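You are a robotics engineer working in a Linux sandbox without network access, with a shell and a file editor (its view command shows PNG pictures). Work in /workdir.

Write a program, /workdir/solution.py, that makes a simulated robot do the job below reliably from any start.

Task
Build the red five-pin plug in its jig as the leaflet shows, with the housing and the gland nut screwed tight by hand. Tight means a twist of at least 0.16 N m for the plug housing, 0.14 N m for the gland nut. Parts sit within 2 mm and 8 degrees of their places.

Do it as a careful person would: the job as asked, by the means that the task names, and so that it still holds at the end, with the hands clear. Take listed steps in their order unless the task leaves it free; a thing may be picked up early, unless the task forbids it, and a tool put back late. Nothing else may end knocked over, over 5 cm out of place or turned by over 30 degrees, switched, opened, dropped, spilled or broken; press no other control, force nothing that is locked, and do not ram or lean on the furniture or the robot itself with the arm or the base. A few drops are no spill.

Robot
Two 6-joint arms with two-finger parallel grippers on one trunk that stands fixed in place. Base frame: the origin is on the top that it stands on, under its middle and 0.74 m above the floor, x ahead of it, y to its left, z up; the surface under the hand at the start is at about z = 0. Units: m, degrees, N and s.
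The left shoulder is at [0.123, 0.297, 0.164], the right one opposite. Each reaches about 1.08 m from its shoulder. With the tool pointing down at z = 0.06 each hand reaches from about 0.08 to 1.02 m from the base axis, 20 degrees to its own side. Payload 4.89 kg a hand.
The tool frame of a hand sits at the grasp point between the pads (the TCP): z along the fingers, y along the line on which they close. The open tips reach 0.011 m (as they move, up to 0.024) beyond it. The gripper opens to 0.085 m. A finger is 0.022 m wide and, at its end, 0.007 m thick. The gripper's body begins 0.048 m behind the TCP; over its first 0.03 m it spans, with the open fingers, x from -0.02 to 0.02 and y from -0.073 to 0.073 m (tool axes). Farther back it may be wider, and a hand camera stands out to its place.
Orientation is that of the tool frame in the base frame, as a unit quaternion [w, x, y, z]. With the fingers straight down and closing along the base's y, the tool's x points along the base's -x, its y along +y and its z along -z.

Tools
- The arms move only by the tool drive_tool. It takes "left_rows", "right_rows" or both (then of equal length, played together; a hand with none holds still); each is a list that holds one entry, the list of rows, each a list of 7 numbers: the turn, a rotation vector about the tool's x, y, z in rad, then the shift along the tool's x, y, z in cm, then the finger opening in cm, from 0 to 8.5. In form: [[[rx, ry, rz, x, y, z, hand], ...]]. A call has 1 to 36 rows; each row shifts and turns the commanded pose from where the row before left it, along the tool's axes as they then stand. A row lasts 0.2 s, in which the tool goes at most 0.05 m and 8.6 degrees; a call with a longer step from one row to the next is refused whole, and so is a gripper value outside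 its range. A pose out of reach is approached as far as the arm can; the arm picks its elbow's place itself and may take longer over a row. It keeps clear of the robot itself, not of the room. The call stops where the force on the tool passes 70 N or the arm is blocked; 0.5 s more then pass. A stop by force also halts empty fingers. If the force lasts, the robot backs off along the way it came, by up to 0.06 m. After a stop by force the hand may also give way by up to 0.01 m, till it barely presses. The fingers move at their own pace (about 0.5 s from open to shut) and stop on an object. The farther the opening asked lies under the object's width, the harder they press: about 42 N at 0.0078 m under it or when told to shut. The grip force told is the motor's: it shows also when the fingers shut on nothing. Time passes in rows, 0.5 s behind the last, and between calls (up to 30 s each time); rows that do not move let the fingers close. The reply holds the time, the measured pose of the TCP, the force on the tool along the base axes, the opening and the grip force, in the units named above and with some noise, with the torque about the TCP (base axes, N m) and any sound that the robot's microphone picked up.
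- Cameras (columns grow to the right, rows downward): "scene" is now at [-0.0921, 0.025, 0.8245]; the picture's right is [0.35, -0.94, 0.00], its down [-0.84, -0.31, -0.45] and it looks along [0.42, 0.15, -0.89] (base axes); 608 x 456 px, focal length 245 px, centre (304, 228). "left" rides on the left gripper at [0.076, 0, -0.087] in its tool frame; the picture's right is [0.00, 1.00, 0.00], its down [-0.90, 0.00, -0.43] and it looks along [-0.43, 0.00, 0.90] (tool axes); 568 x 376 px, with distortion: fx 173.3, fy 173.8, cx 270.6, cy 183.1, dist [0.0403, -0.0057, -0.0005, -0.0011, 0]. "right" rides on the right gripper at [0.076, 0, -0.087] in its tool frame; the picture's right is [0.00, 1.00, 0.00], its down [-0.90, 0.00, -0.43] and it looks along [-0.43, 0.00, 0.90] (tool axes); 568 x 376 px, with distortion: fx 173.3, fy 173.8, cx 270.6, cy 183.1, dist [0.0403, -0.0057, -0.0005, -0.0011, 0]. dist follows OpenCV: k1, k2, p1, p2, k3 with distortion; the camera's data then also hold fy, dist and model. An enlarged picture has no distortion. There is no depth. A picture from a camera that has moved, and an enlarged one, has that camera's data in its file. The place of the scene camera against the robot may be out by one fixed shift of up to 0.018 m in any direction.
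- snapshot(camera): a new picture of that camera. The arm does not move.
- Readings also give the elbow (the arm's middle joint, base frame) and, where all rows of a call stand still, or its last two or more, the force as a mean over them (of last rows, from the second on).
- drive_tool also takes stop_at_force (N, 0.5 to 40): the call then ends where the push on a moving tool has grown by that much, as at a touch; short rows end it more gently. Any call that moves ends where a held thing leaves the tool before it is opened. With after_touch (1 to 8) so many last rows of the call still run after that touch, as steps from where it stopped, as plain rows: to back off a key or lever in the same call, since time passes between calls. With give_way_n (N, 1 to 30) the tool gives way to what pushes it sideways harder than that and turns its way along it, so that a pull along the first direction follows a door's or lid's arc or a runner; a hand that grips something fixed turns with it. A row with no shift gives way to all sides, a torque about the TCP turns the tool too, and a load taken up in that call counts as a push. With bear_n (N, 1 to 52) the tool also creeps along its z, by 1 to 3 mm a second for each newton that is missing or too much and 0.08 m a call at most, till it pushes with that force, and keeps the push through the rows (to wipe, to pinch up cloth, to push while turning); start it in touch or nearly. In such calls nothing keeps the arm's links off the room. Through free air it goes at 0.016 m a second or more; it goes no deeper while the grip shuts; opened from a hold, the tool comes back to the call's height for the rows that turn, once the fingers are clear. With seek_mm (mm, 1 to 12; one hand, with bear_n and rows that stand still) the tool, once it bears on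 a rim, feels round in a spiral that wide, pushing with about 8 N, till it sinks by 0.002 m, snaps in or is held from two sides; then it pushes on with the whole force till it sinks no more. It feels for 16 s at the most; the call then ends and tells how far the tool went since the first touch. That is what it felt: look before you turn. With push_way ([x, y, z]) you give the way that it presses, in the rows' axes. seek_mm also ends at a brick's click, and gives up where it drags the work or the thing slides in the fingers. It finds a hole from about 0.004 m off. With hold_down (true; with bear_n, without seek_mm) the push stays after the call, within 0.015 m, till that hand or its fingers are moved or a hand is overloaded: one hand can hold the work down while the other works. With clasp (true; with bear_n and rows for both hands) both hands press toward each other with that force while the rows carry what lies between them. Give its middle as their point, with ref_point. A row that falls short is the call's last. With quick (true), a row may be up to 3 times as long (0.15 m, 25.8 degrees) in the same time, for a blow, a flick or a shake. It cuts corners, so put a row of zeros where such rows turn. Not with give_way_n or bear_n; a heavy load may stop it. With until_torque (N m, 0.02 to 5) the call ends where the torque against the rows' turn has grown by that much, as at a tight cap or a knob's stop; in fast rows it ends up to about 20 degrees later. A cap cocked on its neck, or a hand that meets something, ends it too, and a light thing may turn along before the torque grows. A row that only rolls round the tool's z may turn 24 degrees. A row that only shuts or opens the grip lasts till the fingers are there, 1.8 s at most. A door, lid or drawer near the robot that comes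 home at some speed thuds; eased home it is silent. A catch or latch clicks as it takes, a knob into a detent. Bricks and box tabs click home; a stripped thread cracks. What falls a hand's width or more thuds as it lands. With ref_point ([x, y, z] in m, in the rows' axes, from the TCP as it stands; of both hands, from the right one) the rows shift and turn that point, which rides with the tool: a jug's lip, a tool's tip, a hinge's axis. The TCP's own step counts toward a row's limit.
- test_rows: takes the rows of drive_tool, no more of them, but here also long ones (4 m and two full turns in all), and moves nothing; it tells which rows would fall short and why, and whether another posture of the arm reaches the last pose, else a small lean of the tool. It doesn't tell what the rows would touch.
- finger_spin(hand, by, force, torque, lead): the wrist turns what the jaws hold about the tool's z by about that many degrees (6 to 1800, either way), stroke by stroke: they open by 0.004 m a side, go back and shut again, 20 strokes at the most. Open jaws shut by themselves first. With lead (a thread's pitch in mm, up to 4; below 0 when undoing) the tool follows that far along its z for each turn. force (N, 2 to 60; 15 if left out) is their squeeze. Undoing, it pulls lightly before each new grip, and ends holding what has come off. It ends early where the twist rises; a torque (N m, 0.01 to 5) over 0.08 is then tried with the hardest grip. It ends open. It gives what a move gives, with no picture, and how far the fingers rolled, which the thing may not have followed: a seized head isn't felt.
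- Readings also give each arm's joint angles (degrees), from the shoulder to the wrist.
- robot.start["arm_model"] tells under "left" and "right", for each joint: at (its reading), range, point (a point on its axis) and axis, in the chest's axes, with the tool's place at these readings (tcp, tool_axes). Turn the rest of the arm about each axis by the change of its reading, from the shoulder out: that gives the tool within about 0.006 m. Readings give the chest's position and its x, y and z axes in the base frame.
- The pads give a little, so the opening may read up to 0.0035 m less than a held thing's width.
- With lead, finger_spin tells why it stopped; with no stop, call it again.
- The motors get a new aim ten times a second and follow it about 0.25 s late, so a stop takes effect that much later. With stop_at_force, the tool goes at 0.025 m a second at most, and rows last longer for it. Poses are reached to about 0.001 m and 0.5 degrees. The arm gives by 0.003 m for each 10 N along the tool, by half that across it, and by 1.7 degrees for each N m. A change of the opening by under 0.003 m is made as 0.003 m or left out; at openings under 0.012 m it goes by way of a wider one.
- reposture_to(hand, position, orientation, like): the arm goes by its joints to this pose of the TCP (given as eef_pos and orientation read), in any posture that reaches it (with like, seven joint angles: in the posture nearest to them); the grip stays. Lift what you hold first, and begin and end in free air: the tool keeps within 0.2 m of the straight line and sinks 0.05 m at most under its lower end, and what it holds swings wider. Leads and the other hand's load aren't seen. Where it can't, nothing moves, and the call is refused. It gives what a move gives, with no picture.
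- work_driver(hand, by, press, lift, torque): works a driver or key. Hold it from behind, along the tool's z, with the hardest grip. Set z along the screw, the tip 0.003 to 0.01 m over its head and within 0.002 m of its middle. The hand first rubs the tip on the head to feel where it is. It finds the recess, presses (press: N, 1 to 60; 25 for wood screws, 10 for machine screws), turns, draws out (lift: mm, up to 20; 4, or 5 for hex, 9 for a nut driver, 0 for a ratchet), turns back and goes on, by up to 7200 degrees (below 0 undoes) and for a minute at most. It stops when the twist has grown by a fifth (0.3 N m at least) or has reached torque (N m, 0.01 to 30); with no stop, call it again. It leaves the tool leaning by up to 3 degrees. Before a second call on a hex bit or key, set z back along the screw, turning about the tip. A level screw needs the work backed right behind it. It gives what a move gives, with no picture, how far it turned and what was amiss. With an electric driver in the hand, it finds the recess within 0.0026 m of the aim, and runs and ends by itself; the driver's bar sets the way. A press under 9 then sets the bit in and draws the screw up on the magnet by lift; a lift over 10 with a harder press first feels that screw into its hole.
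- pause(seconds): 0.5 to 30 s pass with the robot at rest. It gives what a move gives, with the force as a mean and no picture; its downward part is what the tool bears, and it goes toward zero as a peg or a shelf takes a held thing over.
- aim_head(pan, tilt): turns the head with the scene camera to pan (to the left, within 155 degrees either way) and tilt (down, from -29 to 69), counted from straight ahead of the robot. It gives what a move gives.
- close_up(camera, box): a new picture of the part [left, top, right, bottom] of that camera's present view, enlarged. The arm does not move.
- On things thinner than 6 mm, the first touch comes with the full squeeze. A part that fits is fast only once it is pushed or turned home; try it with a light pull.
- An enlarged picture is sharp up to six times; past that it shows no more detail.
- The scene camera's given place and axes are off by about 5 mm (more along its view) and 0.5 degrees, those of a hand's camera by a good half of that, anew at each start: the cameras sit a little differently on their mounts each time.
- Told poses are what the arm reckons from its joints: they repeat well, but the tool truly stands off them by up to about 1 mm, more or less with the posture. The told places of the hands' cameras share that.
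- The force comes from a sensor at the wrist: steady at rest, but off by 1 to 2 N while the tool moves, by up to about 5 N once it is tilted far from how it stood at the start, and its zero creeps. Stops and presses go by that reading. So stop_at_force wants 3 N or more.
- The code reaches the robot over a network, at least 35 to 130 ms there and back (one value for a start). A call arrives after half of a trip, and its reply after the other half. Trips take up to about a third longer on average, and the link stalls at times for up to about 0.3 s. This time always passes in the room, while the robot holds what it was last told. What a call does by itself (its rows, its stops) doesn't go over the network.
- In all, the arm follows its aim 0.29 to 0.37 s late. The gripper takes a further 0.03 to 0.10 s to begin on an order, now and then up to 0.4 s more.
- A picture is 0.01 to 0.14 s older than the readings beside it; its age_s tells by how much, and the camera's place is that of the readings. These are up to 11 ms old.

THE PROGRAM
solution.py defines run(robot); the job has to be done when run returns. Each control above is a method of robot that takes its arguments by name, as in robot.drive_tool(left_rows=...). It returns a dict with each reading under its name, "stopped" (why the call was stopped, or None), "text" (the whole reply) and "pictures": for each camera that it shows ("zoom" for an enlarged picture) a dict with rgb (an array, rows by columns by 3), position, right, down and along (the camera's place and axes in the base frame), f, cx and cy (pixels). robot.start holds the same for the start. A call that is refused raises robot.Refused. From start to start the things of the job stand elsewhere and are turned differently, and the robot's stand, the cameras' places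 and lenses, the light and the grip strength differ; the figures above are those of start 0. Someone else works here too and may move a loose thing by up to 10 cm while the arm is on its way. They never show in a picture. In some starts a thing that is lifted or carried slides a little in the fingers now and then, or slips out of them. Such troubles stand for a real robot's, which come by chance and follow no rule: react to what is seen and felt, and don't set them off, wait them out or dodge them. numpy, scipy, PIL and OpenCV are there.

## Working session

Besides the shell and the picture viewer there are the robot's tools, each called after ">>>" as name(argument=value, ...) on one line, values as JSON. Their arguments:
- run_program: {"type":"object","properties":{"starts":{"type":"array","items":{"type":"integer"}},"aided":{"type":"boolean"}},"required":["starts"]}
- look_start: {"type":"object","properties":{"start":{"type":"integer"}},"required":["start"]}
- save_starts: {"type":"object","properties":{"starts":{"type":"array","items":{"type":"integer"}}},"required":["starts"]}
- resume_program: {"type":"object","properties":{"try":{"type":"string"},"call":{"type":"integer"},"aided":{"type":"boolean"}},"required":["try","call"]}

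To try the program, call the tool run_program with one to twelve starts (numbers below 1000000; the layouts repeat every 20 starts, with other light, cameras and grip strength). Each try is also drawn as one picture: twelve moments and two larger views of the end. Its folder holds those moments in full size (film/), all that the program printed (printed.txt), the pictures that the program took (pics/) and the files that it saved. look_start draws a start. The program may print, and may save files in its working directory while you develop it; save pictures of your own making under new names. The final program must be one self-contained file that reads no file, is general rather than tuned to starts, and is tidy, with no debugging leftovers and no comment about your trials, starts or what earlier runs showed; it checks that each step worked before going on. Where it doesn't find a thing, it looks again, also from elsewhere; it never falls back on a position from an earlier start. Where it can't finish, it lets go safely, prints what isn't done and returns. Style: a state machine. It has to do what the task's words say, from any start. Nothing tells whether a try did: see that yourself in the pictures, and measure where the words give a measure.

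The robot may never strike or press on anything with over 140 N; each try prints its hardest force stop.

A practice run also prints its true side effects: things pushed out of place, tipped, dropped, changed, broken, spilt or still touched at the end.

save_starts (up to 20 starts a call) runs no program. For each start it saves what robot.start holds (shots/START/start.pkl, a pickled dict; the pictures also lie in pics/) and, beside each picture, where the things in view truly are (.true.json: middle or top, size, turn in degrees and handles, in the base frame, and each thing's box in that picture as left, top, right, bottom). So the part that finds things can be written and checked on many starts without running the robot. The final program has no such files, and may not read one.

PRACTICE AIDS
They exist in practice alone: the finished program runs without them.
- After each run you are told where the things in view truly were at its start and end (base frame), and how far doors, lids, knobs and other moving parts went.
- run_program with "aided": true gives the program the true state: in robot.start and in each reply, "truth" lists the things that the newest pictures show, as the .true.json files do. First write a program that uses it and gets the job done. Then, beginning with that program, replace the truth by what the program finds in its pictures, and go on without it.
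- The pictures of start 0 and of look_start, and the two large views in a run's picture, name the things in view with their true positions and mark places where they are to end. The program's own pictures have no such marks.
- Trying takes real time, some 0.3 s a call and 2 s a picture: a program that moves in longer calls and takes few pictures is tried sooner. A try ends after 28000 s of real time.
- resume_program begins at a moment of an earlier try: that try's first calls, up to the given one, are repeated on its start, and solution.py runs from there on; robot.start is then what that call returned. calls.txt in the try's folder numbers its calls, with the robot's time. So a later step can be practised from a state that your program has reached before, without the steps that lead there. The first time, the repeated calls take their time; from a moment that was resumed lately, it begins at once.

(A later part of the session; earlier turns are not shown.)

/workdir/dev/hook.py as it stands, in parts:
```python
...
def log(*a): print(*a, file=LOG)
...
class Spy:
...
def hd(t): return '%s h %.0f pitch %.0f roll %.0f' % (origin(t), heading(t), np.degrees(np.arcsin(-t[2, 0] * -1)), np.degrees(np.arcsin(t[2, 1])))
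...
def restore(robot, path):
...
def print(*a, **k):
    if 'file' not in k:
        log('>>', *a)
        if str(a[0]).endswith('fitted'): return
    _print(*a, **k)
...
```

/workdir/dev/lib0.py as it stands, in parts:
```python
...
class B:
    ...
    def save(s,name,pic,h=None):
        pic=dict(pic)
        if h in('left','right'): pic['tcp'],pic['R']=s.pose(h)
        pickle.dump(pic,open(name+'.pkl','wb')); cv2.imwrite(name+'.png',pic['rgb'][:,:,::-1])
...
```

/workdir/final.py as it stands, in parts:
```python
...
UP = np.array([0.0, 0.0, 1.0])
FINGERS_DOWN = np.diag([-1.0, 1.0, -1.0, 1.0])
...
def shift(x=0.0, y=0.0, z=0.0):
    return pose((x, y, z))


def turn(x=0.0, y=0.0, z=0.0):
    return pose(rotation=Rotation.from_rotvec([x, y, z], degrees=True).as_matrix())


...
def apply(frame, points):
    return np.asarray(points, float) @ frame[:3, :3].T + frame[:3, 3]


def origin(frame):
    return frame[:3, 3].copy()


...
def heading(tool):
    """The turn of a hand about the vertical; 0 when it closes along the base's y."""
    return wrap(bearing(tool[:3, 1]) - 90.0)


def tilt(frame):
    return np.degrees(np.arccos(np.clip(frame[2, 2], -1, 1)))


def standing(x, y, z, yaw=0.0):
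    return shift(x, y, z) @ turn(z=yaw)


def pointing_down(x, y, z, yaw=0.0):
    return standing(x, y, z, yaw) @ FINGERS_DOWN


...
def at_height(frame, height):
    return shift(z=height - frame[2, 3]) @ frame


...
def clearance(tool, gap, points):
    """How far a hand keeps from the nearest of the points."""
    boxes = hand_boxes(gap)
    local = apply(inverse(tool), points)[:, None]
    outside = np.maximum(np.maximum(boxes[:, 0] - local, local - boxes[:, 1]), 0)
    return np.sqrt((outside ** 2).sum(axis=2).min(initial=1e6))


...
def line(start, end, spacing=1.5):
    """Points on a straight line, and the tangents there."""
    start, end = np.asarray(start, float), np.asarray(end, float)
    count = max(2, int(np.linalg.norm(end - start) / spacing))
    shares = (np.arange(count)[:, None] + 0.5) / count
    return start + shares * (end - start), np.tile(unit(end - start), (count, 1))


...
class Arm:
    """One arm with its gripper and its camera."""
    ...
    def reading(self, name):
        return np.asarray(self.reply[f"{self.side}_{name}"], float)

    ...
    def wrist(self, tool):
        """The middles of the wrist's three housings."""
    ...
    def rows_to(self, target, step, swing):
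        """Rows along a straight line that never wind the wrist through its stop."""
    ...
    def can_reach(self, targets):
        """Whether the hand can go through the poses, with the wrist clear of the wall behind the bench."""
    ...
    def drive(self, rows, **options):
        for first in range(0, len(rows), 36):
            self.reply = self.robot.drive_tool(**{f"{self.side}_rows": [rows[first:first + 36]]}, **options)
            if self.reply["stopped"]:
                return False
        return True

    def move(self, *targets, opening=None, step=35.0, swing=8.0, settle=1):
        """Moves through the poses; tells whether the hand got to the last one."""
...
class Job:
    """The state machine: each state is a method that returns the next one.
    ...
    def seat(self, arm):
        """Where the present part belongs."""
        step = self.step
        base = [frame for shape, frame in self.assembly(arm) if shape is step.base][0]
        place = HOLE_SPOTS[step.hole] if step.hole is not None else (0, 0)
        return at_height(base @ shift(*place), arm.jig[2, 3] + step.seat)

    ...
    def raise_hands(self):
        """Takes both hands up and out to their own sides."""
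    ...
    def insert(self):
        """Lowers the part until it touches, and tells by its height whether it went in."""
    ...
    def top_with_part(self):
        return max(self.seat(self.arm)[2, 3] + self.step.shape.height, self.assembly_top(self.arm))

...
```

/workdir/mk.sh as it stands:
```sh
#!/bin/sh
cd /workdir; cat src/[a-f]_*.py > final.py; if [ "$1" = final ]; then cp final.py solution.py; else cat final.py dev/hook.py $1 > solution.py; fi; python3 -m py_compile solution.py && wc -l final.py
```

```bash
cd /workdir; python3 dev/sum.py 048 | cut -c1-700; grep -n "70 N\|blocked\|FAILED" runs/048_start158/log.txt | cut -c1-260 | head -20
```

```text
048_start152 shroud:ssapXvsseRDssassassapclirv | gasket:sa(30)pclirvPv | earth pin:sapXvsseReReReReReReReReReReRG Stopped: too many tries to retrieve it. Not done: earth pin, thin pin, thin pin, thin p
048_start153 gasket:sapXvPvPv | thin pin:sapXv | thin pin:sssssapXsseRcli~rv | housing:sa(15)pclirwv | cable seal:sapXsseapclirv | clamp ring:sapXsseapclirv | gland nut:sa(15)pXsseapclirwv | The plug is built.
048_start154 shroud:sapXvsseRDssassassassapclirv | earth pin:sapXvsseRDsseRclirv | thin pin:sapXvsseRclirv | thin pin:sapXssapclirv | retainer:sapXsseapclirv | cable seal:sapXv | clamp ring:sapXvsseRDsseRDsseapclirv | gland nut:sa(15)pXsseRDsseRDsseapclirwv | The plug is built.
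048_start155 shroud:sapXvsseRDssassapcli~rv | gasket:sapXsseapclirv | earth pin:ssa(15)pclirv | thin pin:sa(15)pXsseasa(30)pclirv | thin pin:sssssssseasseasseasseasseasseasseasseasseasseasseasG Stopped: too many tries to find it. Not done: thin pin, retainer, housing, cable seal, 
048_start156 shroud:sapXvssseRDssapclirv | gasket:sapXvPv | earth pin:sapXvsseReReReReReReReReReReRG Stopped: too many tries to retrieve it. Not done: earth pin, thin pin, thin pin, thin p
048_start157 shroud:sapXvsseRDsseRDsseRDsseRDsseRDsseRDsseRDsseRDsseRDsseRDsseRG Stopped: too many tries to retrieve it. Not done: shroud, gasket, earth pin, thin pin, 
048_start158 gasket:sapXvPvPv | earth pin:ssapXvsseRclirv | thin pin:sapXvsseRDsseRcli~rv!B!!70!s!B!!B!sassessesesassesassessesassesassesassessesassesassesassessesasG Stopped: too many tries to find it. Not done: thin pin, thin pin, thin pin, thin pin, r
048_start159 shroud:saapclirv | gasket:sapXvsseRDsseapclirv | housing:sapXvssssseRDsseRDsseapclirwv | cable seal:sapXsseapclirv | clamp ring:sapXsseapclirv | gland nut:sa(15)pXvwv | The plug is built.
418:   #228 516s drive r [421.5  34.9 169.3] gap 25.6 F [108.6, 28.5, -26.2] Tz -0.82 stopped in row 2 (right hand): the arm was blocked (arm near the robot's body); the commanded pose is now the measured one ['the right forearm leant on something, up to 489 N
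419:      miss [111.   42.9  41.5] 88.2 deg FAILED
423:      miss [220.7  78.5  65.1] 128.0 deg FAILED
427:   #233 524s drive r [644.9 160.  296.2] gap 82.7 F [14.7, -16.1, 55.3] Tz 1.24 stopped in row 1 (right hand): the arm was blocked (forearm on something outside); the commanded pose is now the measured one ['the right forearm leant on something, up to 577 
428:      miss [309.4 211.3 -43.8] 102.1 deg FAILED
429:   #235 526s drive r [650.7 181.1 269. ] gap 85.3 F [3.2, 1.8, 2.0] Tz -0.19 stopped in row 4 (right hand): the arm was blocked (arm near the robot's body); the commanded pose is now the measured one ['the right forearm leant on something, up to 33 N', 'ha
430:      miss [272.1 307.1 -46.5] 108.8 deg FAILED
```

View /workdir/runs/048_start158/film.png

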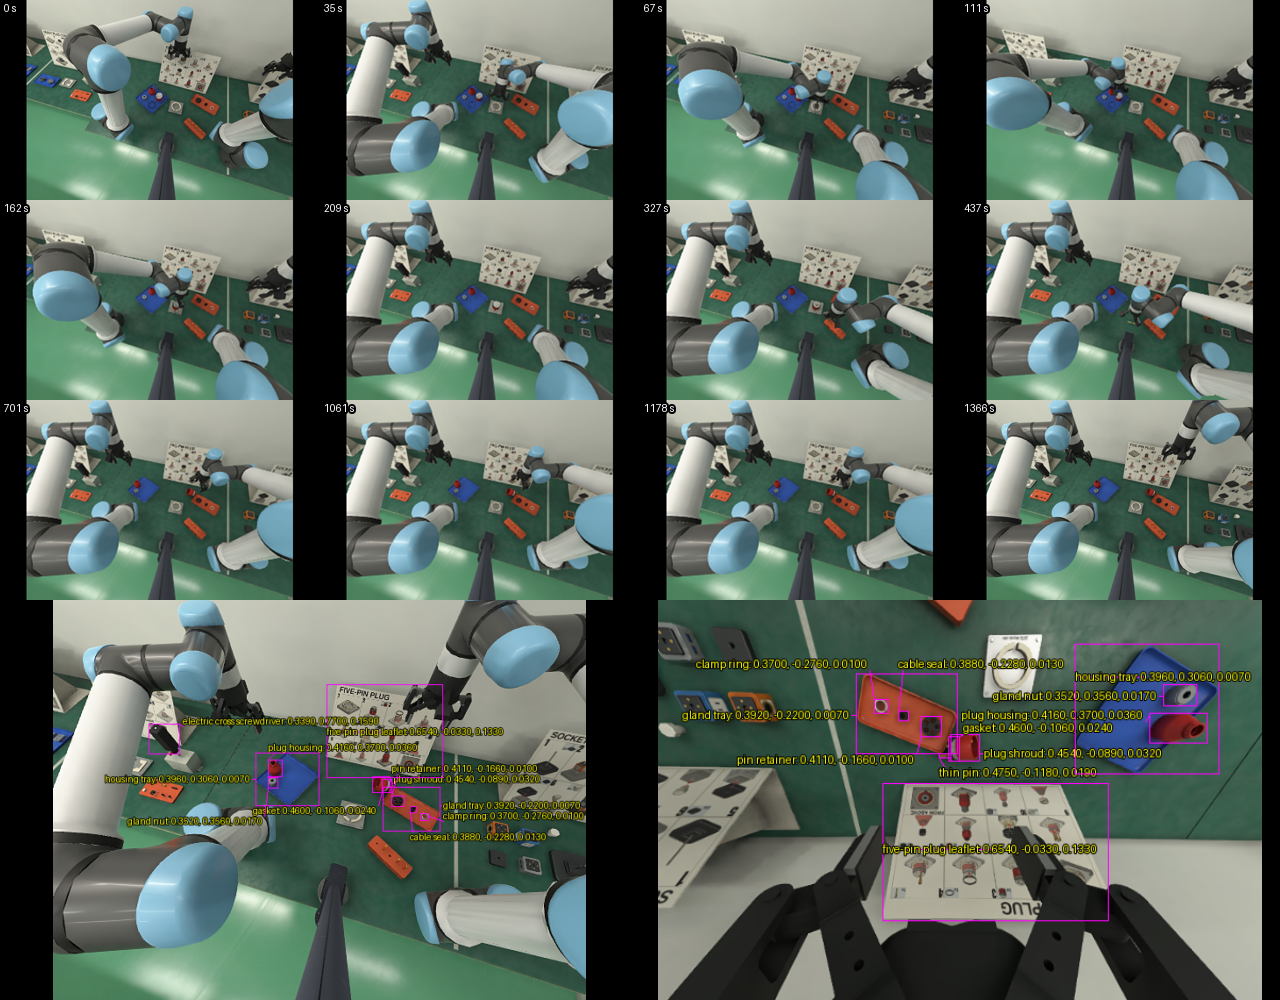

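```bash
cd /workdir; sed -n 352,432p runs/048_start158/log.txt | grep -v "tier\|tower\|tray\|holder\|leaflet\|screwdr" | cut -c1-330; sed -n '/^22[0-9]\b/p' runs/048_start158/calls.txt | cut -c1-300 | head
```

```text
      fallen 2.05 [ 344.5 -112.6    3. ] tilt 87.8 toward 9
RETRIEVE [thin pin] #185 real 796 cpu 156
   #188 397s drive r [ 341.8 -113.2   54.9] gap 85.3 F [-0.6, 0.5, -0.4] Tz -0.01  
      miss [-0.3 -0.2 -0.5] 0.3 deg 
      take right [ 342.1 -113.    26.1] h 9 pitch -2 roll 0 shorts 0
   #189 398s drive r [ 342.3 -112.9   55.9] gap 14.1 F [-1.2, 0.6, -0.5] Tz -0.01  
      miss [0.2 0.1 0.5] 0.2 deg 
   #190 400s drive r [ 341.8 -113.    32. ] gap 14.1 F [-0.1, 0.8, 0.3] Tz 0.0  
   #191 402s drive r [ 342.  -113.    25.1] gap 14.1 F [0.2, 0.8, -0.1] Tz -0.01  
   #192 403s drive r [ 342. -113.   25.] gap 4.8 F [0.3, 0.8, 0.0] Tz 0.0  
SET_DOWN [thin pin] #192 real 832 cpu 158
      place [170.    2.3  26.2] h -90 pitch -2 roll 0 part tilt 88
   #193 408s drive r [170.8   3.1  71.1] gap 4.8 F [-0.3, 1.1, -0.4] Tz 0.0  
      miss [ 0.8  0.8 -0.1] 0.4 deg 
   #194 414s drive r [169.9   2.7  24.7] gap 4.8 F [0.3, 0.9, 0.2] Tz 0.01 stopped in row 24 (right hand): TOUCH; 's line, as far along as the tool got 
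   #195 415s drive r [169.9   2.7  24.7] gap 18.9 F [0.2, 0.8, -0.1] Tz 0.01  
   #196 416s drive r [170.2   2.8  69.2] gap 18.9 F [0.0, 0.5, -0.9] Tz -0.03  
      miss [0.2 0.5 0.1] 0.2 deg 
SEARCH [thin pin] #196 real 852 cpu 158
   #198 423s drive r [194.3  43.2 339.9] gap 85.3 F [-0.6, 0.7, -0.4] Tz -0.02  
      miss [-0.4 -0.4 -0.1] 0.1 deg 
   picture p044 at [169.7   0.3   0. ]
      seen thin pin 1.65 [ 186.  -138.5    4. ] yaw 0.0 tilt 0.0
      leads [[170.0, -2.0, 6.0]]
SEARCH [thin pin] #199 real 866 cpu 163
EXAMINE [thin pin] #199 real 866 cpu 163
   #201 431s drive r [169.8  -2.7 133.2] gap 85.3 F [-0.6, 0.7, 0.3] Tz 0.0  
      miss [ 0.2 -0.4  0.4] 0.1 deg 
   picture p045 at [169.6  -2.3   6.4]
   #204 434s drive r [270.2  -1.  132.8] gap 85.3 F [-0.7, 0.7, -1.3] Tz 0.0  
      miss [ 0.6  1.3 -0. ] 0.4 deg 
   picture p046 at [169.6  -2.3   6.4]
   #207 438s drive r [169.8  -2.5 132.4] gap 85.3 F [0.3, 1.1, -0.6] Tz -0.01  
      miss [ 0.2 -0.2 -0.4] 0.5 deg 
   picture p047 at [169.6  -2.3   6.4]
      fallen 2.11 [170.3   0.2   2.3] tilt 87.5 toward -90
RETRIEVE [thin pin] #208 real 946 cpu 195
   #213 471s drive r [170.2 -22.6  58.3] gap 85.3 F [-1.1, 0.7, -1.1] Tz -0.01  
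      miss [-0.  -0.4  0.5] 0.2 deg 
      take right [170.2 -22.2  28.4] h -90 pitch 17 roll 0 shorts 2
   #214 472s drive r [171.  -21.4  58. ] gap 18.1 F [-1.0, 0.9, -1.6] Tz -0.01  
      miss [0.8 0.8 0.2] 0.2 deg 
   #215 474s drive r [170.1 -21.9  58. ] gap 18.1 F [-0.2, 1.1, -1.4] Tz 0.02  
      miss [-0.1  0.3  0.2] 0.3 deg 
   #216 476s drive r [170.1 -22.5  34.1] gap 18.1 F [-0.7, 1.0, -1.3] Tz 0.01  
   #217 478s drive r [170.3 -22.3  27.2] gap 18.1 F [-0.6, 0.9, -1.1] Tz 0.01  
   #218 479s drive r [170.3 -22.3  27. ] gap 8.4 F [-0.3, 0.9, -1.2] Tz 0.02  
CARRY [thin pin] #218 real 992 cpu 197
   #220 486s drive r [288.7  -2.9 159.9] gap 8.4 F [-0.3, 0.6, -0.3] Tz -0.11  
      miss [-0.4 -0.6  0.1] 0.2 deg 
LINE_UP [thin pin] #220 real 1002 cpu 197
   picture p048 at [310.   -8.5 136.4]
      fit thin pin [2, 1, 3, 1.5, 3, 0] moved [-0.9  0.   0.3] -> [309.1  -8.3 103.2] yaw -15.3 tilt 0.8 support 0.76
      fit thin pin [6, 1.5, 9, 3, 14, 0] moved [-1.  -0.   0.3] -> [308.9  -8.4 103.2] yaw -15.9 tilt 1.0 support 0.72
INSERT [thin pin] #221 real 1006 cpu 199
   #222 488s drive r [289.   -2.7 151.1] gap 8.4 F [0.1, 1.2, -0.2] Tz -0.2  
      miss [-0.3 -0.3 -0.2] 0.4 deg 
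   #223 489s drive r [289.4  -2.3 142.9] gap 8.4 F [0.6, 1.2, -0.5] Tz -0.22  
      miss [ 0.1  0.1 -0.4] 0.3 deg 
   #224 492s drive r [289.6  -2.2 120. ] gap 8.4 F [-0.2, 0.5, -0.8] Tz -0.13 stopped in row 12 (right hand): TOUCH; 's line, as far along as the tool got 
   #225 512s drive r [288.8  -2.3  93.2] gap 8.4 F [1.8, 5.1, 8.4] Tz -0.21  ['the right tool went since the first touch: [-0.0002, -0.0003, -0.0009]']
RELEASE [thin pin] #225 real 1075 cpu 199
   #226 514s drive r [288.9  -2.2  93.4] gap 21.6 F [0.6, 0.6, -0.5] Tz -0.15  
   #227 514s drive r [289.2  -3.3 123.8] gap 21.6 F [-0.3, 0.8, -0.5] Tz -0.16  
      miss [ 0.4 -1.  -4. ] 0.7 deg 
INSPECT [thin pin] #227 real 1080 cpu 199
   #228 516s drive r [421.5  34.9 169.3] gap 25.6 F [108.6, 28.5, -26.2] Tz -0.82 stopped in row 2 (right hand): the arm was blocked (arm near the robot's body); the commanded pose is now the measured one ['the right forearm leant on something, up to 489 N', 'hardest press of base, trunk or arm so far: 341 N']
      miss [111.   42.9  41.5] 88.2 deg FAILED
   picture p049 at [310.5  -8.   62.7]
      on seat [0. 0. 0.] tilt 0.0 high -180 support 0.00
   #230 520s drive r [531.2  70.5 192.9] gap 15.1 F [39.4, 31.9, 33.2] Tz -2.57 stopped in row 2 (right hand): the force on the tool passed its limit at 166 N (the readings are from after the stop); the commanded pose is now the m ['the right forearm leant on something, up to 678 N', 'hardest press of base, trunk or arm so far: 
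      miss [220.7  78.5  65.1] 128.0 deg FAILED
   picture p050 at [310.5  -8.   62.7]
      on seat [0. 0. 0.] tilt 0.0 high -180 support 0.00
SEARCH [thin pin] #231 real 1093 cpu 199
   #233 524s drive r [644.9 160.  296.2] gap 82.7 F [14.7, -16.1, 55.3] Tz 1.24 stopped in row 1 (right hand): the arm was blocked (forearm on something outside); the commanded pose is now the measured one ['the right forearm leant on something, up to 577 N', 'hardest press of base, trunk or arm so far: 543 N']
      miss [309.4 211.3 -43.8] 102.1 deg FAILED
   #235 526s drive r [650.7 181.1 269. ] gap 85.3 F [3.2, 1.8, 2.0] Tz -0.19 stopped in row 4 (right hand): the arm was blocked (arm near the robot's body); the commanded pose is now the measured one ['the right forearm leant on something, up to 33 N', 'hardest press of base, trunk or arm so far: 543 N']
      miss [272.1 307.1 -46.5] 108.8 deg FAILED
   #246 533s drive r [356.1   9.2 338. ] gap 85.3 F [-0.7, 0.3, -0.8] Tz -0.01  ['hardest press of base, trunk or arm so far: 543 N']
      miss [-1.3  0.1 -2. ] 0.2 deg 
220 485.6 s drive_tool
221 485.6 s close_up
222 487.8 s drive_tool
223 488.8 s drive_tool
224 491.8 s drive_tool
225 511.5 s drive_tool
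226 513.5 s drive_tool
227 514.4 s drive_tool
228 516.3 s drive_tool
229 516.3 s close_up
```

```bash
cd /workdir; cat > dev/js.py <<'E'
import sys,glob,pickle,numpy as np
sys.path.insert(0,'/workdir')
exec(open('/workdir/final.py').read())
np.set_printoptions(precision=1,suppress=True,linewidth=200)
def load(path):
    class U(pickle.Unpickler):
        def persistent_load(s,p): return p
    return U(open(path,'rb')).load()
if __name__=='__main__':
  for p in sorted(glob.glob('/workdir/runs/%s/s*.pkl'%sys.argv[1])):
    n=int(p[-7:-4])
    if int(sys.argv[2])<=n<=int(sys.argv[3]):
        name,j,b,a,_=load(p)
        side=j['arm'][1]; r=a[side]['reply']; aim=a[side]['aim']
        print(n,name,side,np.array(r[side+'_joint angles']),'elbow',np.array(r[side+'_elbow'])*1000,origin(aim),'h %.0f lean %.0f'%(heading(aim),180-tilt(aim)),'z',aim[:3,2].round(2).tolist())
E
python3 dev/js.py 048_start158 180 240; python3 - <<'E'
import pickle,glob,numpy as np
f=sorted(glob.glob('/workdir/shots/*/start.pkl'))[0]
s=pickle.load(open(f,'rb')); m=s['arm_model']['right']
for k,v in m.items(): print(k,np.round(v,3).tolist() if not isinstance(v,str) else v)
E
```

```text
185 retrieve right [ 28.5  -4.6   0.  127.6 123.3  90.   88.5] elbow [  25.9 -429.9  588.2] [ 343.7 -113.2  132.6] h -60 lean 0 z [0.0, 0.0, -1.0]
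192 set_down right [ 29.1   8.4   0.  136.6 147.2  90.7  20.4] elbow [ 110.9 -383.9  584. ] [ 342.1 -113.    25.1] h 9 lean 2 z [0.04, 0.01, -1.0]
196 search right [ 58.1   5.9   0.  128.1 132.   91.  148.4] elbow [  77.1 -379.1  587. ] [170.1   2.6  69.1] h -90 lean 2 z [-0.0, -0.04, -1.0]
199 examine right [57.6 -3.8  0.  94.7 90.7 89.9 -2.4] elbow [  38.9 -439.7  588. ] [194.5  43.3 339.9] h 60 lean 0 z [-0.0, -0.0, -1.0]
208 retrieve right [ 57.2  -2.3   0.  125.3 122.6  90.  117.1] elbow [  45. -430.  589.] [169.7  -2.4 132.6] h -60 lean 0 z [-0.0, -0.0, -1.0]
218 carry right [ 48.2   6.1   0.  147.5 166.5  78.3 139.6] elbow [  85.1 -382.1  586.8] [170.2 -22.2  27.4] h -90 lean 17 z [-0.0, 0.3, -0.95]
220 line_up right [ 72.6  20.4   0.  127.4 154.6 159.8  82.6] elbow [  97.9 -277.1  562.9] [288.8  -2.7 159.9] h -15 lean 70 z [0.91, -0.24, -0.34]
221 insert right [ 72.6  20.4   0.  127.4 154.6 159.8  82.6] elbow [  97.9 -277.1  562.9] [288.8  -2.7 159.9] h -15 lean 70 z [0.91, -0.24, -0.34]
225 release right [ 72.7  30.8   0.  127.9 163.7 160.8  85.1] elbow [ 118.1 -209.9  529. ] [288.8  -2.3  93.2] h -16 lean 71 z [0.91, -0.25, -0.33]
227 inspect right [ 72.6  25.4   0.  127.5 156.5 160.4  86.2] elbow [ 108.  -243.9  548.2] [289.1  -2.9 125.4] h -16 lean 71 z [0.91, -0.26, -0.33]
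231 search right [ 54.9  53.9   0.   86.1 209.9 169.3  56.8] elbow [ 251.9 -134.8  415.1] [531.2  70.5 192.9] h -28 lean 86 z [0.91, -0.42, -0.06]
at [27.15, 19.33, 0.0, 72.47, 91.81, 89.96, 27.2]
range [[-170.0, 170.0], [-95.0, 112.0], [0.0, 0.0], [2.0, 164.0], [-66.0, 273.0], [-170.0, 170.0], [-175.0, 175.0]]
point [[0.06, -0.42, 0.0], [-0.003, -0.297, 0.0], [-0.003, -0.297, 0.0], [0.182, -0.35, 0.401], [0.531, -0.171, 0.389], [0.473, -0.058, 0.389], [0.562, -0.012, 0.289]]
axis [[0.0, 0.0, 1.0], [-0.456, 0.89, 0.0], [0.0, 0.0, 0.0], [-0.456, 0.89, 0.0], [0.456, -0.89, 0.0], [-0.89, -0.456, -0.0], [-0.0, 0.001, -1.0]]Traceback (most recent call last):
  File "<stdin>", line 4, in <module>
    return _wrapfunc(a, 'round', decimals=decimals, out=out)
    return _wrapit(obj, method, *args, **kwds)
    result = getattr(arr, method)(*args, **kwds)
numpy._core._exceptions._UFuncOutputCastingError: Cannot cast ufunc 'multiply' output from dtype('float64') to dtype('bool') with casting rule 'same_kind'
```

```bash
cd /workdir; cat > dev/t30.py <<'E'
exec(open('/workdir/dev/js.py').read().split("if __name__")[0])
rows=[]
for p in sorted(sum((glob.glob('/workdir/runs/%s_*/s*.pkl'%r) for r in sys.argv[1:]),[])):
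    try: name,j,b,a,_=load(p)
    except Exception as e: continue
    if j['arm'] is None: continue
    side=j['arm'][1]; arm=Arm.__new__(Arm); vars(arm).update(a[side]); t=arm.aim
    w=arm.wrist(t); d=np.linalg.norm(w[:,:2],axis=1); q=arm.reply[side+'_joint angles']
    pole=np.array([[0,0,z] for z in range(0,700,10)],float)
    rows.append((d.min(),p[14:],name,side,d,w[:,2],clearance(t,arm.opening,pole),origin(t),heading(t),180-tilt(t),q[5]))
rows.sort(key=lambda r:r[0])
seen=set()
for r in rows:
    k=r[1][:12]
    if k in seen: continue
    seen.add(k); print(r[1],r[2],r[3],'d',r[4],'z',r[5],'hand %.0f'%r[6],r[7],'h %.0f lean %.0f q5 %.0f'%r[8:])
    if len(seen)>13: break
rows.sort(key=lambda r:-abs(r[10]-90)); seen=set(); print()
for r in rows:
    k=r[1][:12]
    if k in seen: continue
    seen.add(k); print(r[1],r[2],r[3],'d',r[4],r[7],'h %.0f lean %.0f q5 %.0f'%r[8:])
    if len(seen)>6: break
E
python3 dev/t30.py 033 039 047; echo; python3 dev/t30.py 040 048
```

```text
047_start144/s165.pkl pick right d [ 95.9 118.7 231.7] z [363.2 363.3 363.3] hand 0 [ 95.1 -14.8 121.2] h -0 lean 0 q5 90
033_start104/s128.pkl pick right d [ 96.9  97.2 216.1] z [363.  362.9 362.9] hand 28 [ 96.3  13.9 121. ] h -45 lean 0 q5 90
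033_start105/s147.pkl pick right d [158.5 100.8 226.1] z [362.9 363.1 363.1] hand 61 [141.5  71.2 120.9] h 0 lean 0 q5 90
047_start145/s122.pkl carry right d [159.4 101.5 226.7] z [329.4 329.7 329.7] hand 57 [142.3  71.5  87.4] h 30 lean 0 q5 90
047_start140/s140.pkl carry right d [163.9 101.7 225.8] z [329.5 329.6 329.6] hand 85 [143.   79.7  87.5] h -30 lean 0 q5 90
033_start100/s142.pkl carry right d [163.9 101.8 225.8] z [329.5 329.9 329.9] hand 85 [142.8  79.1  87.5] h -30 lean 0 q5 90
039_start117/s141.pkl pick right d [103.2 159.6 259. ] z [362.8 362.8 362.8] hand 0 [ 80.6 -64.9 120.8] h -30 lean 0 q5 90
033_start103/s141.pkl pick right d [105.6 138.1 248.8] z [363.3 363.4 363.4] hand 2 [ 99.1 -37.4 121.3] h -30 lean 0 q5 90
047_start143/s151.pkl carry right d [106.6 139.3 249.9] z [329.5 329.4 329.4] hand 3 [ 99.8 -38.1  87.5] h -30 lean 0 q5 90
033_start111/s114.pkl pick right d [129.5 169.2 278.5] z [363.1 363.1 363.1] hand 27 [107.3 -73.3 121.1] h -15 lean 0 q5 90
047_start151/s145.pkl carry right d [129.6 169.6 278.8] z [329.5 329.5 329.5] hand 27 [107.  -73.8  87.5] h -15 lean 0 q5 90
033_start108/s200.pkl pick right d [156.2 130.5 257.2] z [363.1 363.2 363.2] hand 85 [155.8   9.2 121.1] h -45 lean 0 q5 90
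047_start148/s115.pkl pick right d [156.4 130.6 257.2] z [362.8 362.8 362.8] hand 85 [156.4   9.4 120.8] h -45 lean 0 q5 90
039_start115/s072.pkl inspect left d [201.9 147.1 270.7] z [351.8 350.6 350.6] hand 102 [199.6 -50.1 109.8] h 10 lean 1 q5 91

033_start108/s095.pkl set_down right d [328.1 258.6 367.9] [400.9 -75.5  39.2] h -56 lean 33 q5 122
033_start100/s238.pkl carry right d [251.9 177.7 288.6] [125.6 163.4  89.7] h -30 lean 30 q5 60
047_start140/s232.pkl carry right d [252.5 178.2 288.9] [125.7 163.7  89.7] h -30 lean 30 q5 60
039_start115/s186.pkl inspect right d [324.5 268.7 383.9] [201.6 -38.  127.4] h -0 lean 30 q5 71
033_start104/s106.pkl inspect left d [383.4 322.6 430.7] [254.   73.  110.1] h 0 lean 30 q5 75
047_start144/s105.pkl release left d [381.7 321.  429.5] [253.4  73.8  91.2] h 0 lean 30 q5 75
047_start143/s322.pkl line_up left d [341.1 289.6 406.1] [205.4 100.1 183.8] h 0 lean 30 q5 75

048_start159/s336.pkl set_down left d [ 52.6 123.3 205.1] z [203.4 149.9 149.9] hand 0 [197.7 -18.3  38.1] h -7 lean 47 q5 126
048_start158/s225.pkl release right d [ 90.3  53.2 176.5] z [172.5 163.6 163.6] hand 27 [288.8  -2.3  93.2] h -16 lean 71 q5 161
048_start153/s207.pkl release right d [ 57.3  62.9 168.9] z [260.3 257.8 257.8] hand 0 [226.4  -8.7 107.5] h -14 lean 51 q5 141
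040_start127/s318.pkl inspect right d [ 64.4  78.1 190.8] z [245.4 195.6 195.6] hand 0 [274.6  13.2 127.8] h 0 lean 61 q5 146
040_start128/s205.pkl line_up right d [148.4  74.5 195.9] z [306.6 326.6 326.6] hand 94 [268.   10.4 151. ] h -30 lean 50 q5 139
040_start124/s375.pkl search left d [ 86.4 156.3 238.2] z [278.9 225.1 225.1] hand 38 [174.8  -1.2  93.3] h -30 lean 40 q5 115
040_start125/s302.pkl pick right d [160.4 102.2 227.3] z [363.2 363.2 363.2] hand 63 [142.9  72.4 121.2] h -0 lean 0 q5 90
048_start154/s613.pkl approach right d [178.3 114.9 237.5] z [421.3 421.1 421.1] hand 103 [159.6  80.9 179.3] h -60 lean 0 q5 90
048_start155/s093.pkl set_down right d [158.3 134.2 260.2] z [209.4 132.6 132.6] hand 65 [254.8 166.3  54.7] h 33 lean 50 q5 91
040_start123/s147.pkl inspect right d [210.6 139.3 255.8] z [411.  410.5 410.5] hand 112 [186.3  99.7 169. ] h 0 lean 0 q5 90
040_start126/s236.pkl carry right d [180.8 142.2 268.9] z [267.5 267.2 267.2] hand 101 [180.7  19.3  25.5] h 75 lean 0 q5 90
040_start121/s101.pkl search right d [190.3 158.7 253.5] z [173.7 266.6 266.6] hand 75 [ 150.  -110.5   90.6] h 90 lean 70 q5 112
048_start157/s096.pkl set_down right d [216.4 161.6 280.6] z [252.  299.3 299.3] hand 133 [208.2 -72.   47.9] h -90 lean 33 q5 107
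048_start152/s204.pkl examine right d [242.7 169.7 282.3] z [357.3 357.3 357.3] hand 166 [221.5  99.1 115.3] h -60 lean 0 q5 90

048_start158/s231.pkl search right d [356.5 326.1 402.7] [531.2  70.5 192.9] h -28 lean 86 q5 169
048_start154/s262.pkl release right d [450.2 384.  487.1] [316.1 -29.8 103.6] h -75 lean 70 q5 22
040_start125/s281.pkl inspect right d [416.7 346.9 452.7] [297.9  80.4 128.7] h -60 lean 61 q5 30
040_start124/s315.pkl release left d [114.1 198.8 257.1] [223.7 112.7 105.9] h -0 lean 62 q5 148
040_start127/s318.pkl inspect right d [ 64.4  78.1 190.8] [274.6  13.2 127.8] h 0 lean 61 q5 146
048_start153/s207.pkl release right d [ 57.3  62.9 168.9] [226.4  -8.7 107.5] h -14 lean 51 q5 141
040_start128/s205.pkl line_up right d [148.4  74.5 195.9] [268.   10.4 151. ] h -30 lean 50 q5 139
```

```bash
cd /workdir; cat start0/pics/000_scene.json | head -c 600; python3 -c "
from PIL import Image
im=Image.open('start0/pics/000_scene.png'); im.crop((200,200,480,456)).resize((1120,1024),Image.LANCZOS).save('v.png')"; ls runs/048_start158/film | head -20
```

```text
{"position": [-0.0921, 0.025, 0.8245], "right": [0.3451, -0.9385, 0.0], "down": [-0.839, -0.3085, -0.4483], "along": [0.4207, 0.1547, -0.8939], "f": 245.1, "cx": 304.0, "cy": 228.0, "age_s": 0.015}00_0s.png
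01_35s.png
02_67s.png
03_111s.png
04_162s.png
05_209s.png
06_327s.png
07_437s.png
08_701s.png
09_1061s.png
10_1178s.png
11_1366s.png
```

View /workdir/v.png

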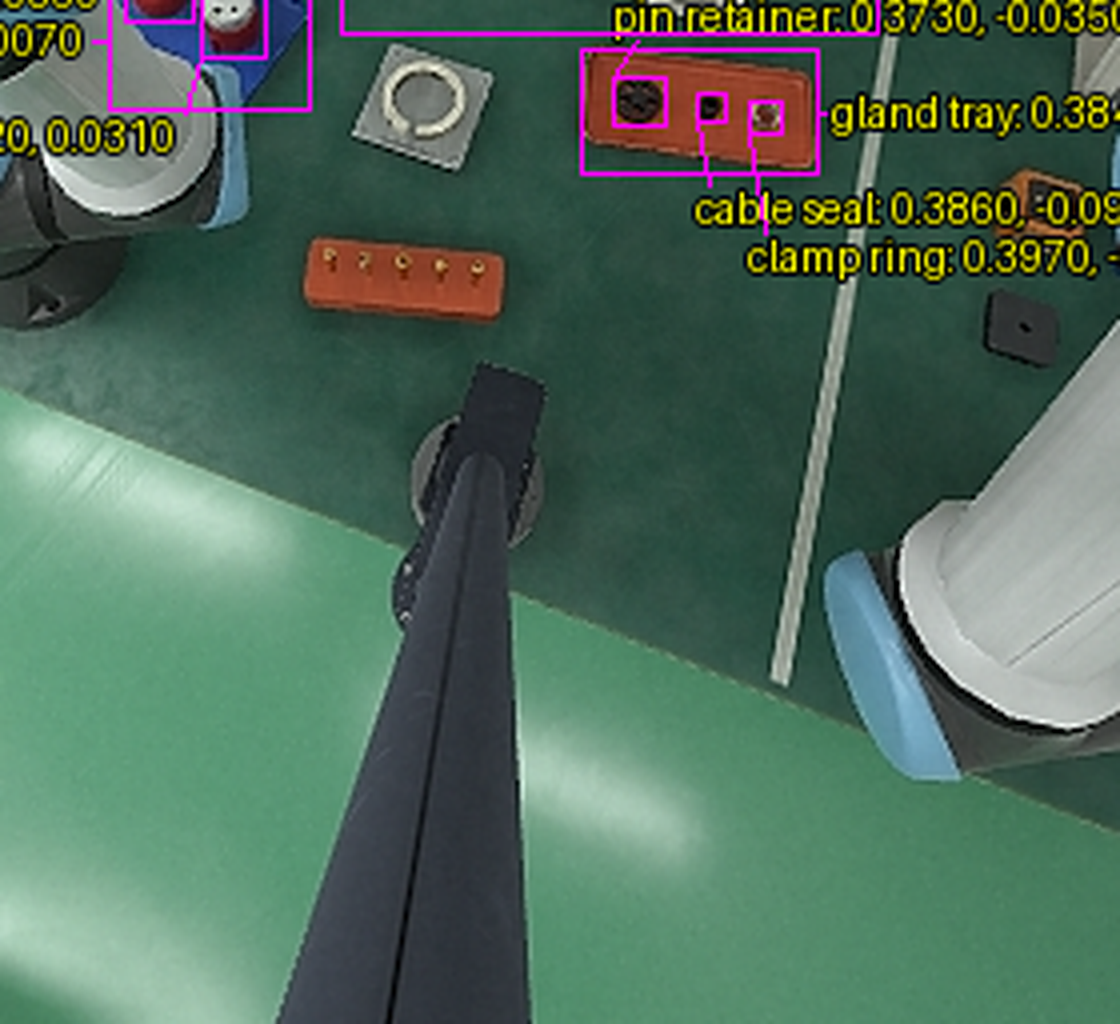

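```bash
cd /workdir; cat > dev/probe.py <<'E'
def run(robot):
    job = Job(Spy(robot)); G['job'] = job; G['why'] = 1
    job.raise_hands(); arm = job.right
    old, _ = restore(Spy(robot), '/workdir/runs/048_start158/s227.pkl'); G['n'] = 0
    t = old.right.aim
    def js(): log('      q', arm.reading('joint angles'), 'wrist', arm.wrist(arm.tool).round().tolist())
    arm.move(pointing_down(289, -3, 260, -15), opening=21.6); js()
    arm.move(at_height(t, 260)); js()
    arm.move(at_height(t, 160)); js()
    arm.move(at_height(t, 93)); js()
    arm.move(t, settle=0); js()
    old.right.aim = t
    step = old.step; seat = old.seat(old.right); middle = apply(seat, UP * step.shape.height * 0.7)
    target = pointing_down(*middle[:2], old.top_with_part() + 45, np.clip(old.right.yaw, -60, 60))
    way = old.way(old.right, t, target)
    for f in way: log('way', hd(f))
    log('reach', arm.can_reach(way))
    arm.opening = 85
    rows = [row for f in way for row in arm.rows_to(f, 35, 8)]
    log(np.array(rows).round(2).tolist())
    for row in rows:
        ok = arm.drive([row]); js()
        if not ok: break
E
./mk.sh dev/probe.py
```

```text
1689 final.py
```

>>> run_program(starts=[158])

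```text
start 158: the program ran to its end; ended at 22 s after 11 calls; force stops 1, the hardest at 233 N; side effects: pressed on the robot itself with the arm or base; pressed on sp jig with the arm or base; pressed on deep bench with the arm or base; picture: runs/049_start158/film.png
truly, at the start (base frame, m): plug shroud middle [0.341, 0.15, 0.031], turned -119.0 degrees; pin retainer middle [0.411, -0.164, 0.01], turned -110.0 degrees; gasket middle [0.269, 0.191, 0.007], turned -119.0 degrees; cable seal middle [0.389, -0.225, 0.013], turned -110.0 degrees; clamp ring middle [0.371, -0.274, 0.01], turned -110.0 degrees; plug housing middle [0.381, 0.225, 0.036], turned -119.0 degrees; gland nut middle [0.311, 0.267, 0.017], turned -119.0 degrees; five-pin plug leaflet middle [0.601, -0.009, 0.133], turned -93.0 degrees; scorched tier middle [0.38, -0.54, 0.021], turned -90.0 degrees; socket tier middle [0.38, -0.64, 0.021], turned -90.0 degrees; tower leaflet middle [0.614, -0.78, 0.133], turned -90.0 degrees; housing tray middle [0.326, 0.207, 0.007], turned -119.0 degrees; tower lid middle [0.275, -0.54, 0.007], turned -90.0 degrees; charger tier middle [0.275, -0.64, 0.015], turned -90.0 degrees; gland tray middle [0.392, -0.216, 0.007], turned -110.0 degrees; tower foot middle [0.305, -0.78, 0.07], turned -90.0 degrees
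truly, at the end (base frame, m): plug shroud middle [0.365, 0.142, 0.03], turned -115.0 degrees; pin retainer middle [0.411, -0.164, 0.01], turned -110.0 degrees; cable seal middle [0.389, -0.225, 0.013], turned -110.0 degrees; clamp ring middle [0.371, -0.274, 0.01], turned -110.0 degrees; plug housing middle [0.383, 0.227, 0.036], turned -119.0 degrees; gland nut middle [0.313, 0.269, 0.017], turned -119.0 degrees; five-pin plug leaflet middle [0.601, -0.009, 0.133], turned -93.0 degrees; housing tray middle [0.329, 0.211, 0.007], turned -118.0 degrees; gland tray middle [0.392, -0.216, 0.007], turned -110.0 degrees; electric cross screwdriver middle [0.339, 0.77, 0.159], turned -90.0 degrees
```

```bash
cd /workdir; cut -c1-420 runs/049_start158/log.txt | tail -32; ls runs/049_start158/film
```

```text
RAISE_HANDS [shroud] #0 real 0 cpu 1
   #1 2s drive l [556.6  70.5 380.2] gap 85.3 F [-0.5, 0.0, -0.9] Tz -0.02  
      miss [-0.2  0.   0.2] 0.1 deg 
   #2 3s drive r [ 527.6 -511.1  380.2] gap 85.3 F [-0.6, 0.3, -1.1] Tz -0.02  
      miss [-0.2 -0.1  0.2] 0.1 deg 
   #3 6s drive r [ 340.1 -380.1  379.5] gap 85.3 F [0.6, 0.6, -0.7] Tz -0.01  
      miss [ 0.1 -0.1 -0.5] 0.2 deg 
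   #4 9s drive l [340.3 379.6 380. ] gap 85.3 F [-0.8, -0.9, -0.1] Tz 0.0  
      miss [ 0.3 -0.4  0. ] 0.1 deg 
   #1 12s drive r [287.3  -3.2 260.2] gap 22.1 F [0.6, 0.3, 0.4] Tz 0.0  
      miss [-1.7 -0.2  0.2] 0.5 deg 
      q [ 45.1  -3.6   0.  106.2 102.5  90.2  59.7] wrist [[287.0, -2.0, 502.0], [216.0, -73.0, 502.0], [306.0, -163.0, 502.0]]
   #2 15s drive r [288.7  -2.9 260.3] gap 22.1 F [0.3, 0.2, -0.6] Tz -0.1  
      miss [-0.4 -0.   0.3] 2.8 deg 
      q [ 72.2   7.    0.  121.4 134.  157.7  84.6] wrist [[73.0, 57.0, 352.0], [42.0, -38.0, 342.0], [163.0, -76.0, 342.0]]
   #3 16s drive r [288.8  -2.7 252.1] gap 22.1 F [-0.2, 0.7, -0.2] Tz -0.13  
      miss [-0.3  0.2 92.1] 2.5 deg FAILED
      q [ 72.2   7.9   0.  121.9 134.9 158.   84.7] wrist [[73.0, 58.0, 342.0], [42.0, -37.0, 334.0], [163.0, -75.0, 334.0]]
   #4 17s drive r [288.9  -2.7 252.2] gap 22.1 F [0.0, 0.9, 0.2] Tz -0.16  
      miss [ -0.2   0.2 159.2] 2.5 deg FAILED
      q [ 72.2   7.9   0.  121.9 134.9 158.   84.7] wrist [[73.0, 58.0, 342.0], [42.0, -37.0, 333.0], [163.0, -76.0, 333.0]]
   #5 18s drive r [288.9  -2.7 252.2] gap 22.1 F [0.0, 0.9, 0.1] Tz -0.16  
      miss [ -0.2   0.2 126.8] 2.5 deg FAILED
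      q [ 72.2   7.9   0.  121.9 134.9 158.   84.7] wrist [[73.0, 58.0, 342.0], [42.0, -37.0, 333.0], [163.0, -76.0, 333.0]]
way [289.1  -2.9 172.2] h -16 pitch -71 roll 0
way [310.5  -8.  172.2] h -16 pitch 0 roll 0
way [310.5  -8.  127.8] h -16 pitch 0 roll 0
      SHORT r 3 right hand would fall short: row 1 (row 1: the arm would meet the robot's body; short by 0.08 m and 2.0 degrees; another posture of the arm reaches the last pose)
reach False
[[0.0, -0.02, 0.0, 2.47, -0.01, 1.0, 8.5], [0.0, -0.01, 0.0, 2.49, -0.01, 0.96, 8.5], [0.0, -0.02, 0.0, 2.5, -0.01, 0.93, 8.5], [0.0, 0.14, -0.0, -0.08, 0.01, 0.23, 8.5], [0.0, 0.14, -0.0, -0.11, 0.01, 0.22, 8.5], [0.0, 0.14, -0.0, -0.14, 0.01, 0.2, 8.5], [0.0, 0.14, 0.0, -0.17, 0.01, 0.18, 8.5], [-0.0, 0.14, -0.0, -0.19, 0.01, 0.15, 8.5], [0.0, 0.14, -0.0, -0.21, 0.01, 0.13, 8.5], [0.0, 0.14, -0.0, -0.22, 0.01, 0.1,
   #7 21s drive r [374.1  11.1 150.2] gap 40.3 F [95.4, 58.6, -37.3] Tz -2.66 stopped in row 1 (right hand): the force on the tool passed its limit at 233 N (the readings are from after the stop); the commanded pose is now the m 
      q [ 65.2  36.4   0.  119.2 179.5 169.7  67. ] wrist [[151.0, 95.0, 190.0], [112.0, 12.0, 149.0], [228.0, -41.0, 149.0]]
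00_0s.png
01_0s.png
02_6s.png
03_6s.png
04_6s.png
05_12s.png
06_12s.png
07_18s.png
08_18s.png
09_18s.png
10_22s.png
11_22s.png
```

```bash
cd /workdir; cat > dev/probe.py <<'E'
import re
def run(robot):
    job = Job(Spy(robot)); G['job'] = job
    job.raise_hands(); arm = job.right
    arm.move(pointing_down(300, -100, 300, 0), opening=21.6)
    rnd = np.random.default_rng(1); out = []
    def test(ts):
        now = arm.aim, arm.winding
        rows = [row for t in ts for row in arm.rows_to(t, 500, 120)]
        arm.aim, arm.winding = now
        return robot.test_rows(right_rows=[rows])['text']
    for k in range(420):
        lean = rnd.choice([0, 0, 30, 50, 60, 70]); yaw = rnd.uniform(-50, 20) if lean else rnd.uniform(-100, 100)
        R = standing(0, 0, 0, yaw) @ turn(y=-lean) @ FINGERS_DOWN
        if apply(R, -UP)[0] > 0: R = standing(0, 0, 0, yaw) @ turn(y=lean) @ FINGERS_DOWN
        w = np.array([rnd.uniform(0, 130), rnd.uniform(-100, 140), rnd.uniform(150, 450) if lean else rnd.uniform(280, 480)])
        t = shift(*(w - apply(R, -242 * UP))) @ R
        if t[2, 3] < 20: continue
        text = test([shift(200, 0, 0) @ t, t])
        out.append((t, arm.wrist(t), text))
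    pickle.dump(out, open('probe.pkl', 'wb'))
E
./mk.sh dev/probe.py
```

```text
1689 final.py
```

>>> run_program(starts=[158])

```text
start 158: the program ran to its end; ended at 35 s after 405 calls; force stops 0; side effects: none; picture: runs/050_start158/film.png
truly, at the start (base frame, m): plug shroud middle [0.341, 0.15, 0.031], turned -119.0 degrees; pin retainer middle [0.411, -0.164, 0.01], turned -110.0 degrees; gasket middle [0.269, 0.191, 0.007], turned -119.0 degrees; cable seal middle [0.389, -0.225, 0.013], turned -110.0 degrees; clamp ring middle [0.371, -0.274, 0.01], turned -110.0 degrees; plug housing middle [0.381, 0.225, 0.036], turned -119.0 degrees; gland nut middle [0.311, 0.267, 0.017], turned -119.0 degrees; five-pin plug leaflet middle [0.601, -0.009, 0.133], turned -93.0 degrees; scorched tier middle [0.38, -0.54, 0.021], turned -90.0 degrees; socket tier middle [0.38, -0.64, 0.021], turned -90.0 degrees; tower leaflet middle [0.614, -0.78, 0.133], turned -90.0 degrees; housing tray middle [0.326, 0.207, 0.007], turned -119.0 degrees; tower lid middle [0.275, -0.54, 0.007], turned -90.0 degrees; charger tier middle [0.275, -0.64, 0.015], turned -90.0 degrees; gland tray middle [0.392, -0.216, 0.007], turned -110.0 degrees; tower foot middle [0.305, -0.78, 0.07], turned -90.0 degrees
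truly, at the end (base frame, m): plug shroud middle [0.341, 0.15, 0.031], turned -119.0 degrees; pin retainer middle [0.411, -0.164, 0.01], turned -110.0 degrees; gasket middle [0.269, 0.191, 0.007], turned -119.0 degrees; cable seal middle [0.389, -0.225, 0.013], turned -110.0 degrees; clamp ring middle [0.371, -0.274, 0.01], turned -110.0 degrees; thick earth pin middle [0.171, -0.163, 0.038], turned -122.0 degrees; thin pin middle [0.203, -0.112, 0.038], turned -122.0 degrees; thin pin middle [0.187, -0.137, 0.038], turned -122.0 degrees; thin pin middle [0.155, -0.188, 0.038], turned -122.0 degrees; thin pin middle [0.14, -0.214, 0.038], turned -122.0 degrees; plug housing middle [0.381, 0.225, 0.036], turned -119.0 degrees; gland nut middle [0.311, 0.267, 0.017], turned -119.0 degrees; pin holder middle [0.171, -0.163, 0.014], turned -122.0 degrees; gland tray middle [0.392, -0.216, 0.007], turned -110.0 degrees; five-pin plug leaflet middle [0.601, -0.009, 0.133], turned -93.0 degrees; housing tray middle [0.326, 0.207, 0.007], turned -119.0 degrees
```

```bash
cd /workdir; cat > dev/t31.py <<'E'
import pickle,numpy as np,collections,re
from PIL import Image,ImageDraw
out=pickle.load(open('runs/050_start158/probe.pkl','rb'))
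c=collections.Counter(re.sub(r'[\d.]+','#',o[2])[:110] for o in out)
for k,v in c.most_common(8): print(v,k)
im=Image.new('RGB',(1500,1000),'white'); d=ImageDraw.Draw(im)
for t,w,text in out:
    col='red' if "body" in text else 'gray' if 'short' in text and 'would fall short' in text else 'green'
    for i in (0,1):
        x,y,z=w[i]; r=np.hypot(x,y)
        for j,(u,v) in enumerate(((250+2*x,250-1.5*y),(50+2*r,500-z),(250+2*x,500-z))):
            d.ellipse([500*j+u-3,500*i+v-3,500*j+u+3,500*i+v+3],fill=col)
for i in (0,1):
    d.line([250,500*i,250,500*i+500],fill='black'); d.line([0,500*i+250,500,500*i+250],fill='black')
    for r in (0,50,100,150): d.line([550+2*r,500*i,550+2*r,500*i+500],fill='lightgray'); d.line([1250+2*r,500*i,1250+2*r,500*i+500],fill='lightgray')
    for z in (100,200,300,400): d.line([500,500*i+500-z,1500,500*i+500-z],fill='lightgray'); d.text((505,500*i+500-z),str(z),fill='black')
im.save('v.png')
E
python3 dev/t31.py
```

```text
303 every row is in reach
72 right hand would fall short: row # (row #: the arm would meet the robot's body; short by # m and # degrees; no
21 right hand would fall short: row # (row #: the arm would meet the robot's body; short by # m and # degrees; an
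2 right hand would fall short: row #, # (row #: the arm would meet the robot's body; short by # m and # degrees;
2 right hand would fall short: row # (row #: the arm would meet the other arm; short by # m and # degrees; no cl
```

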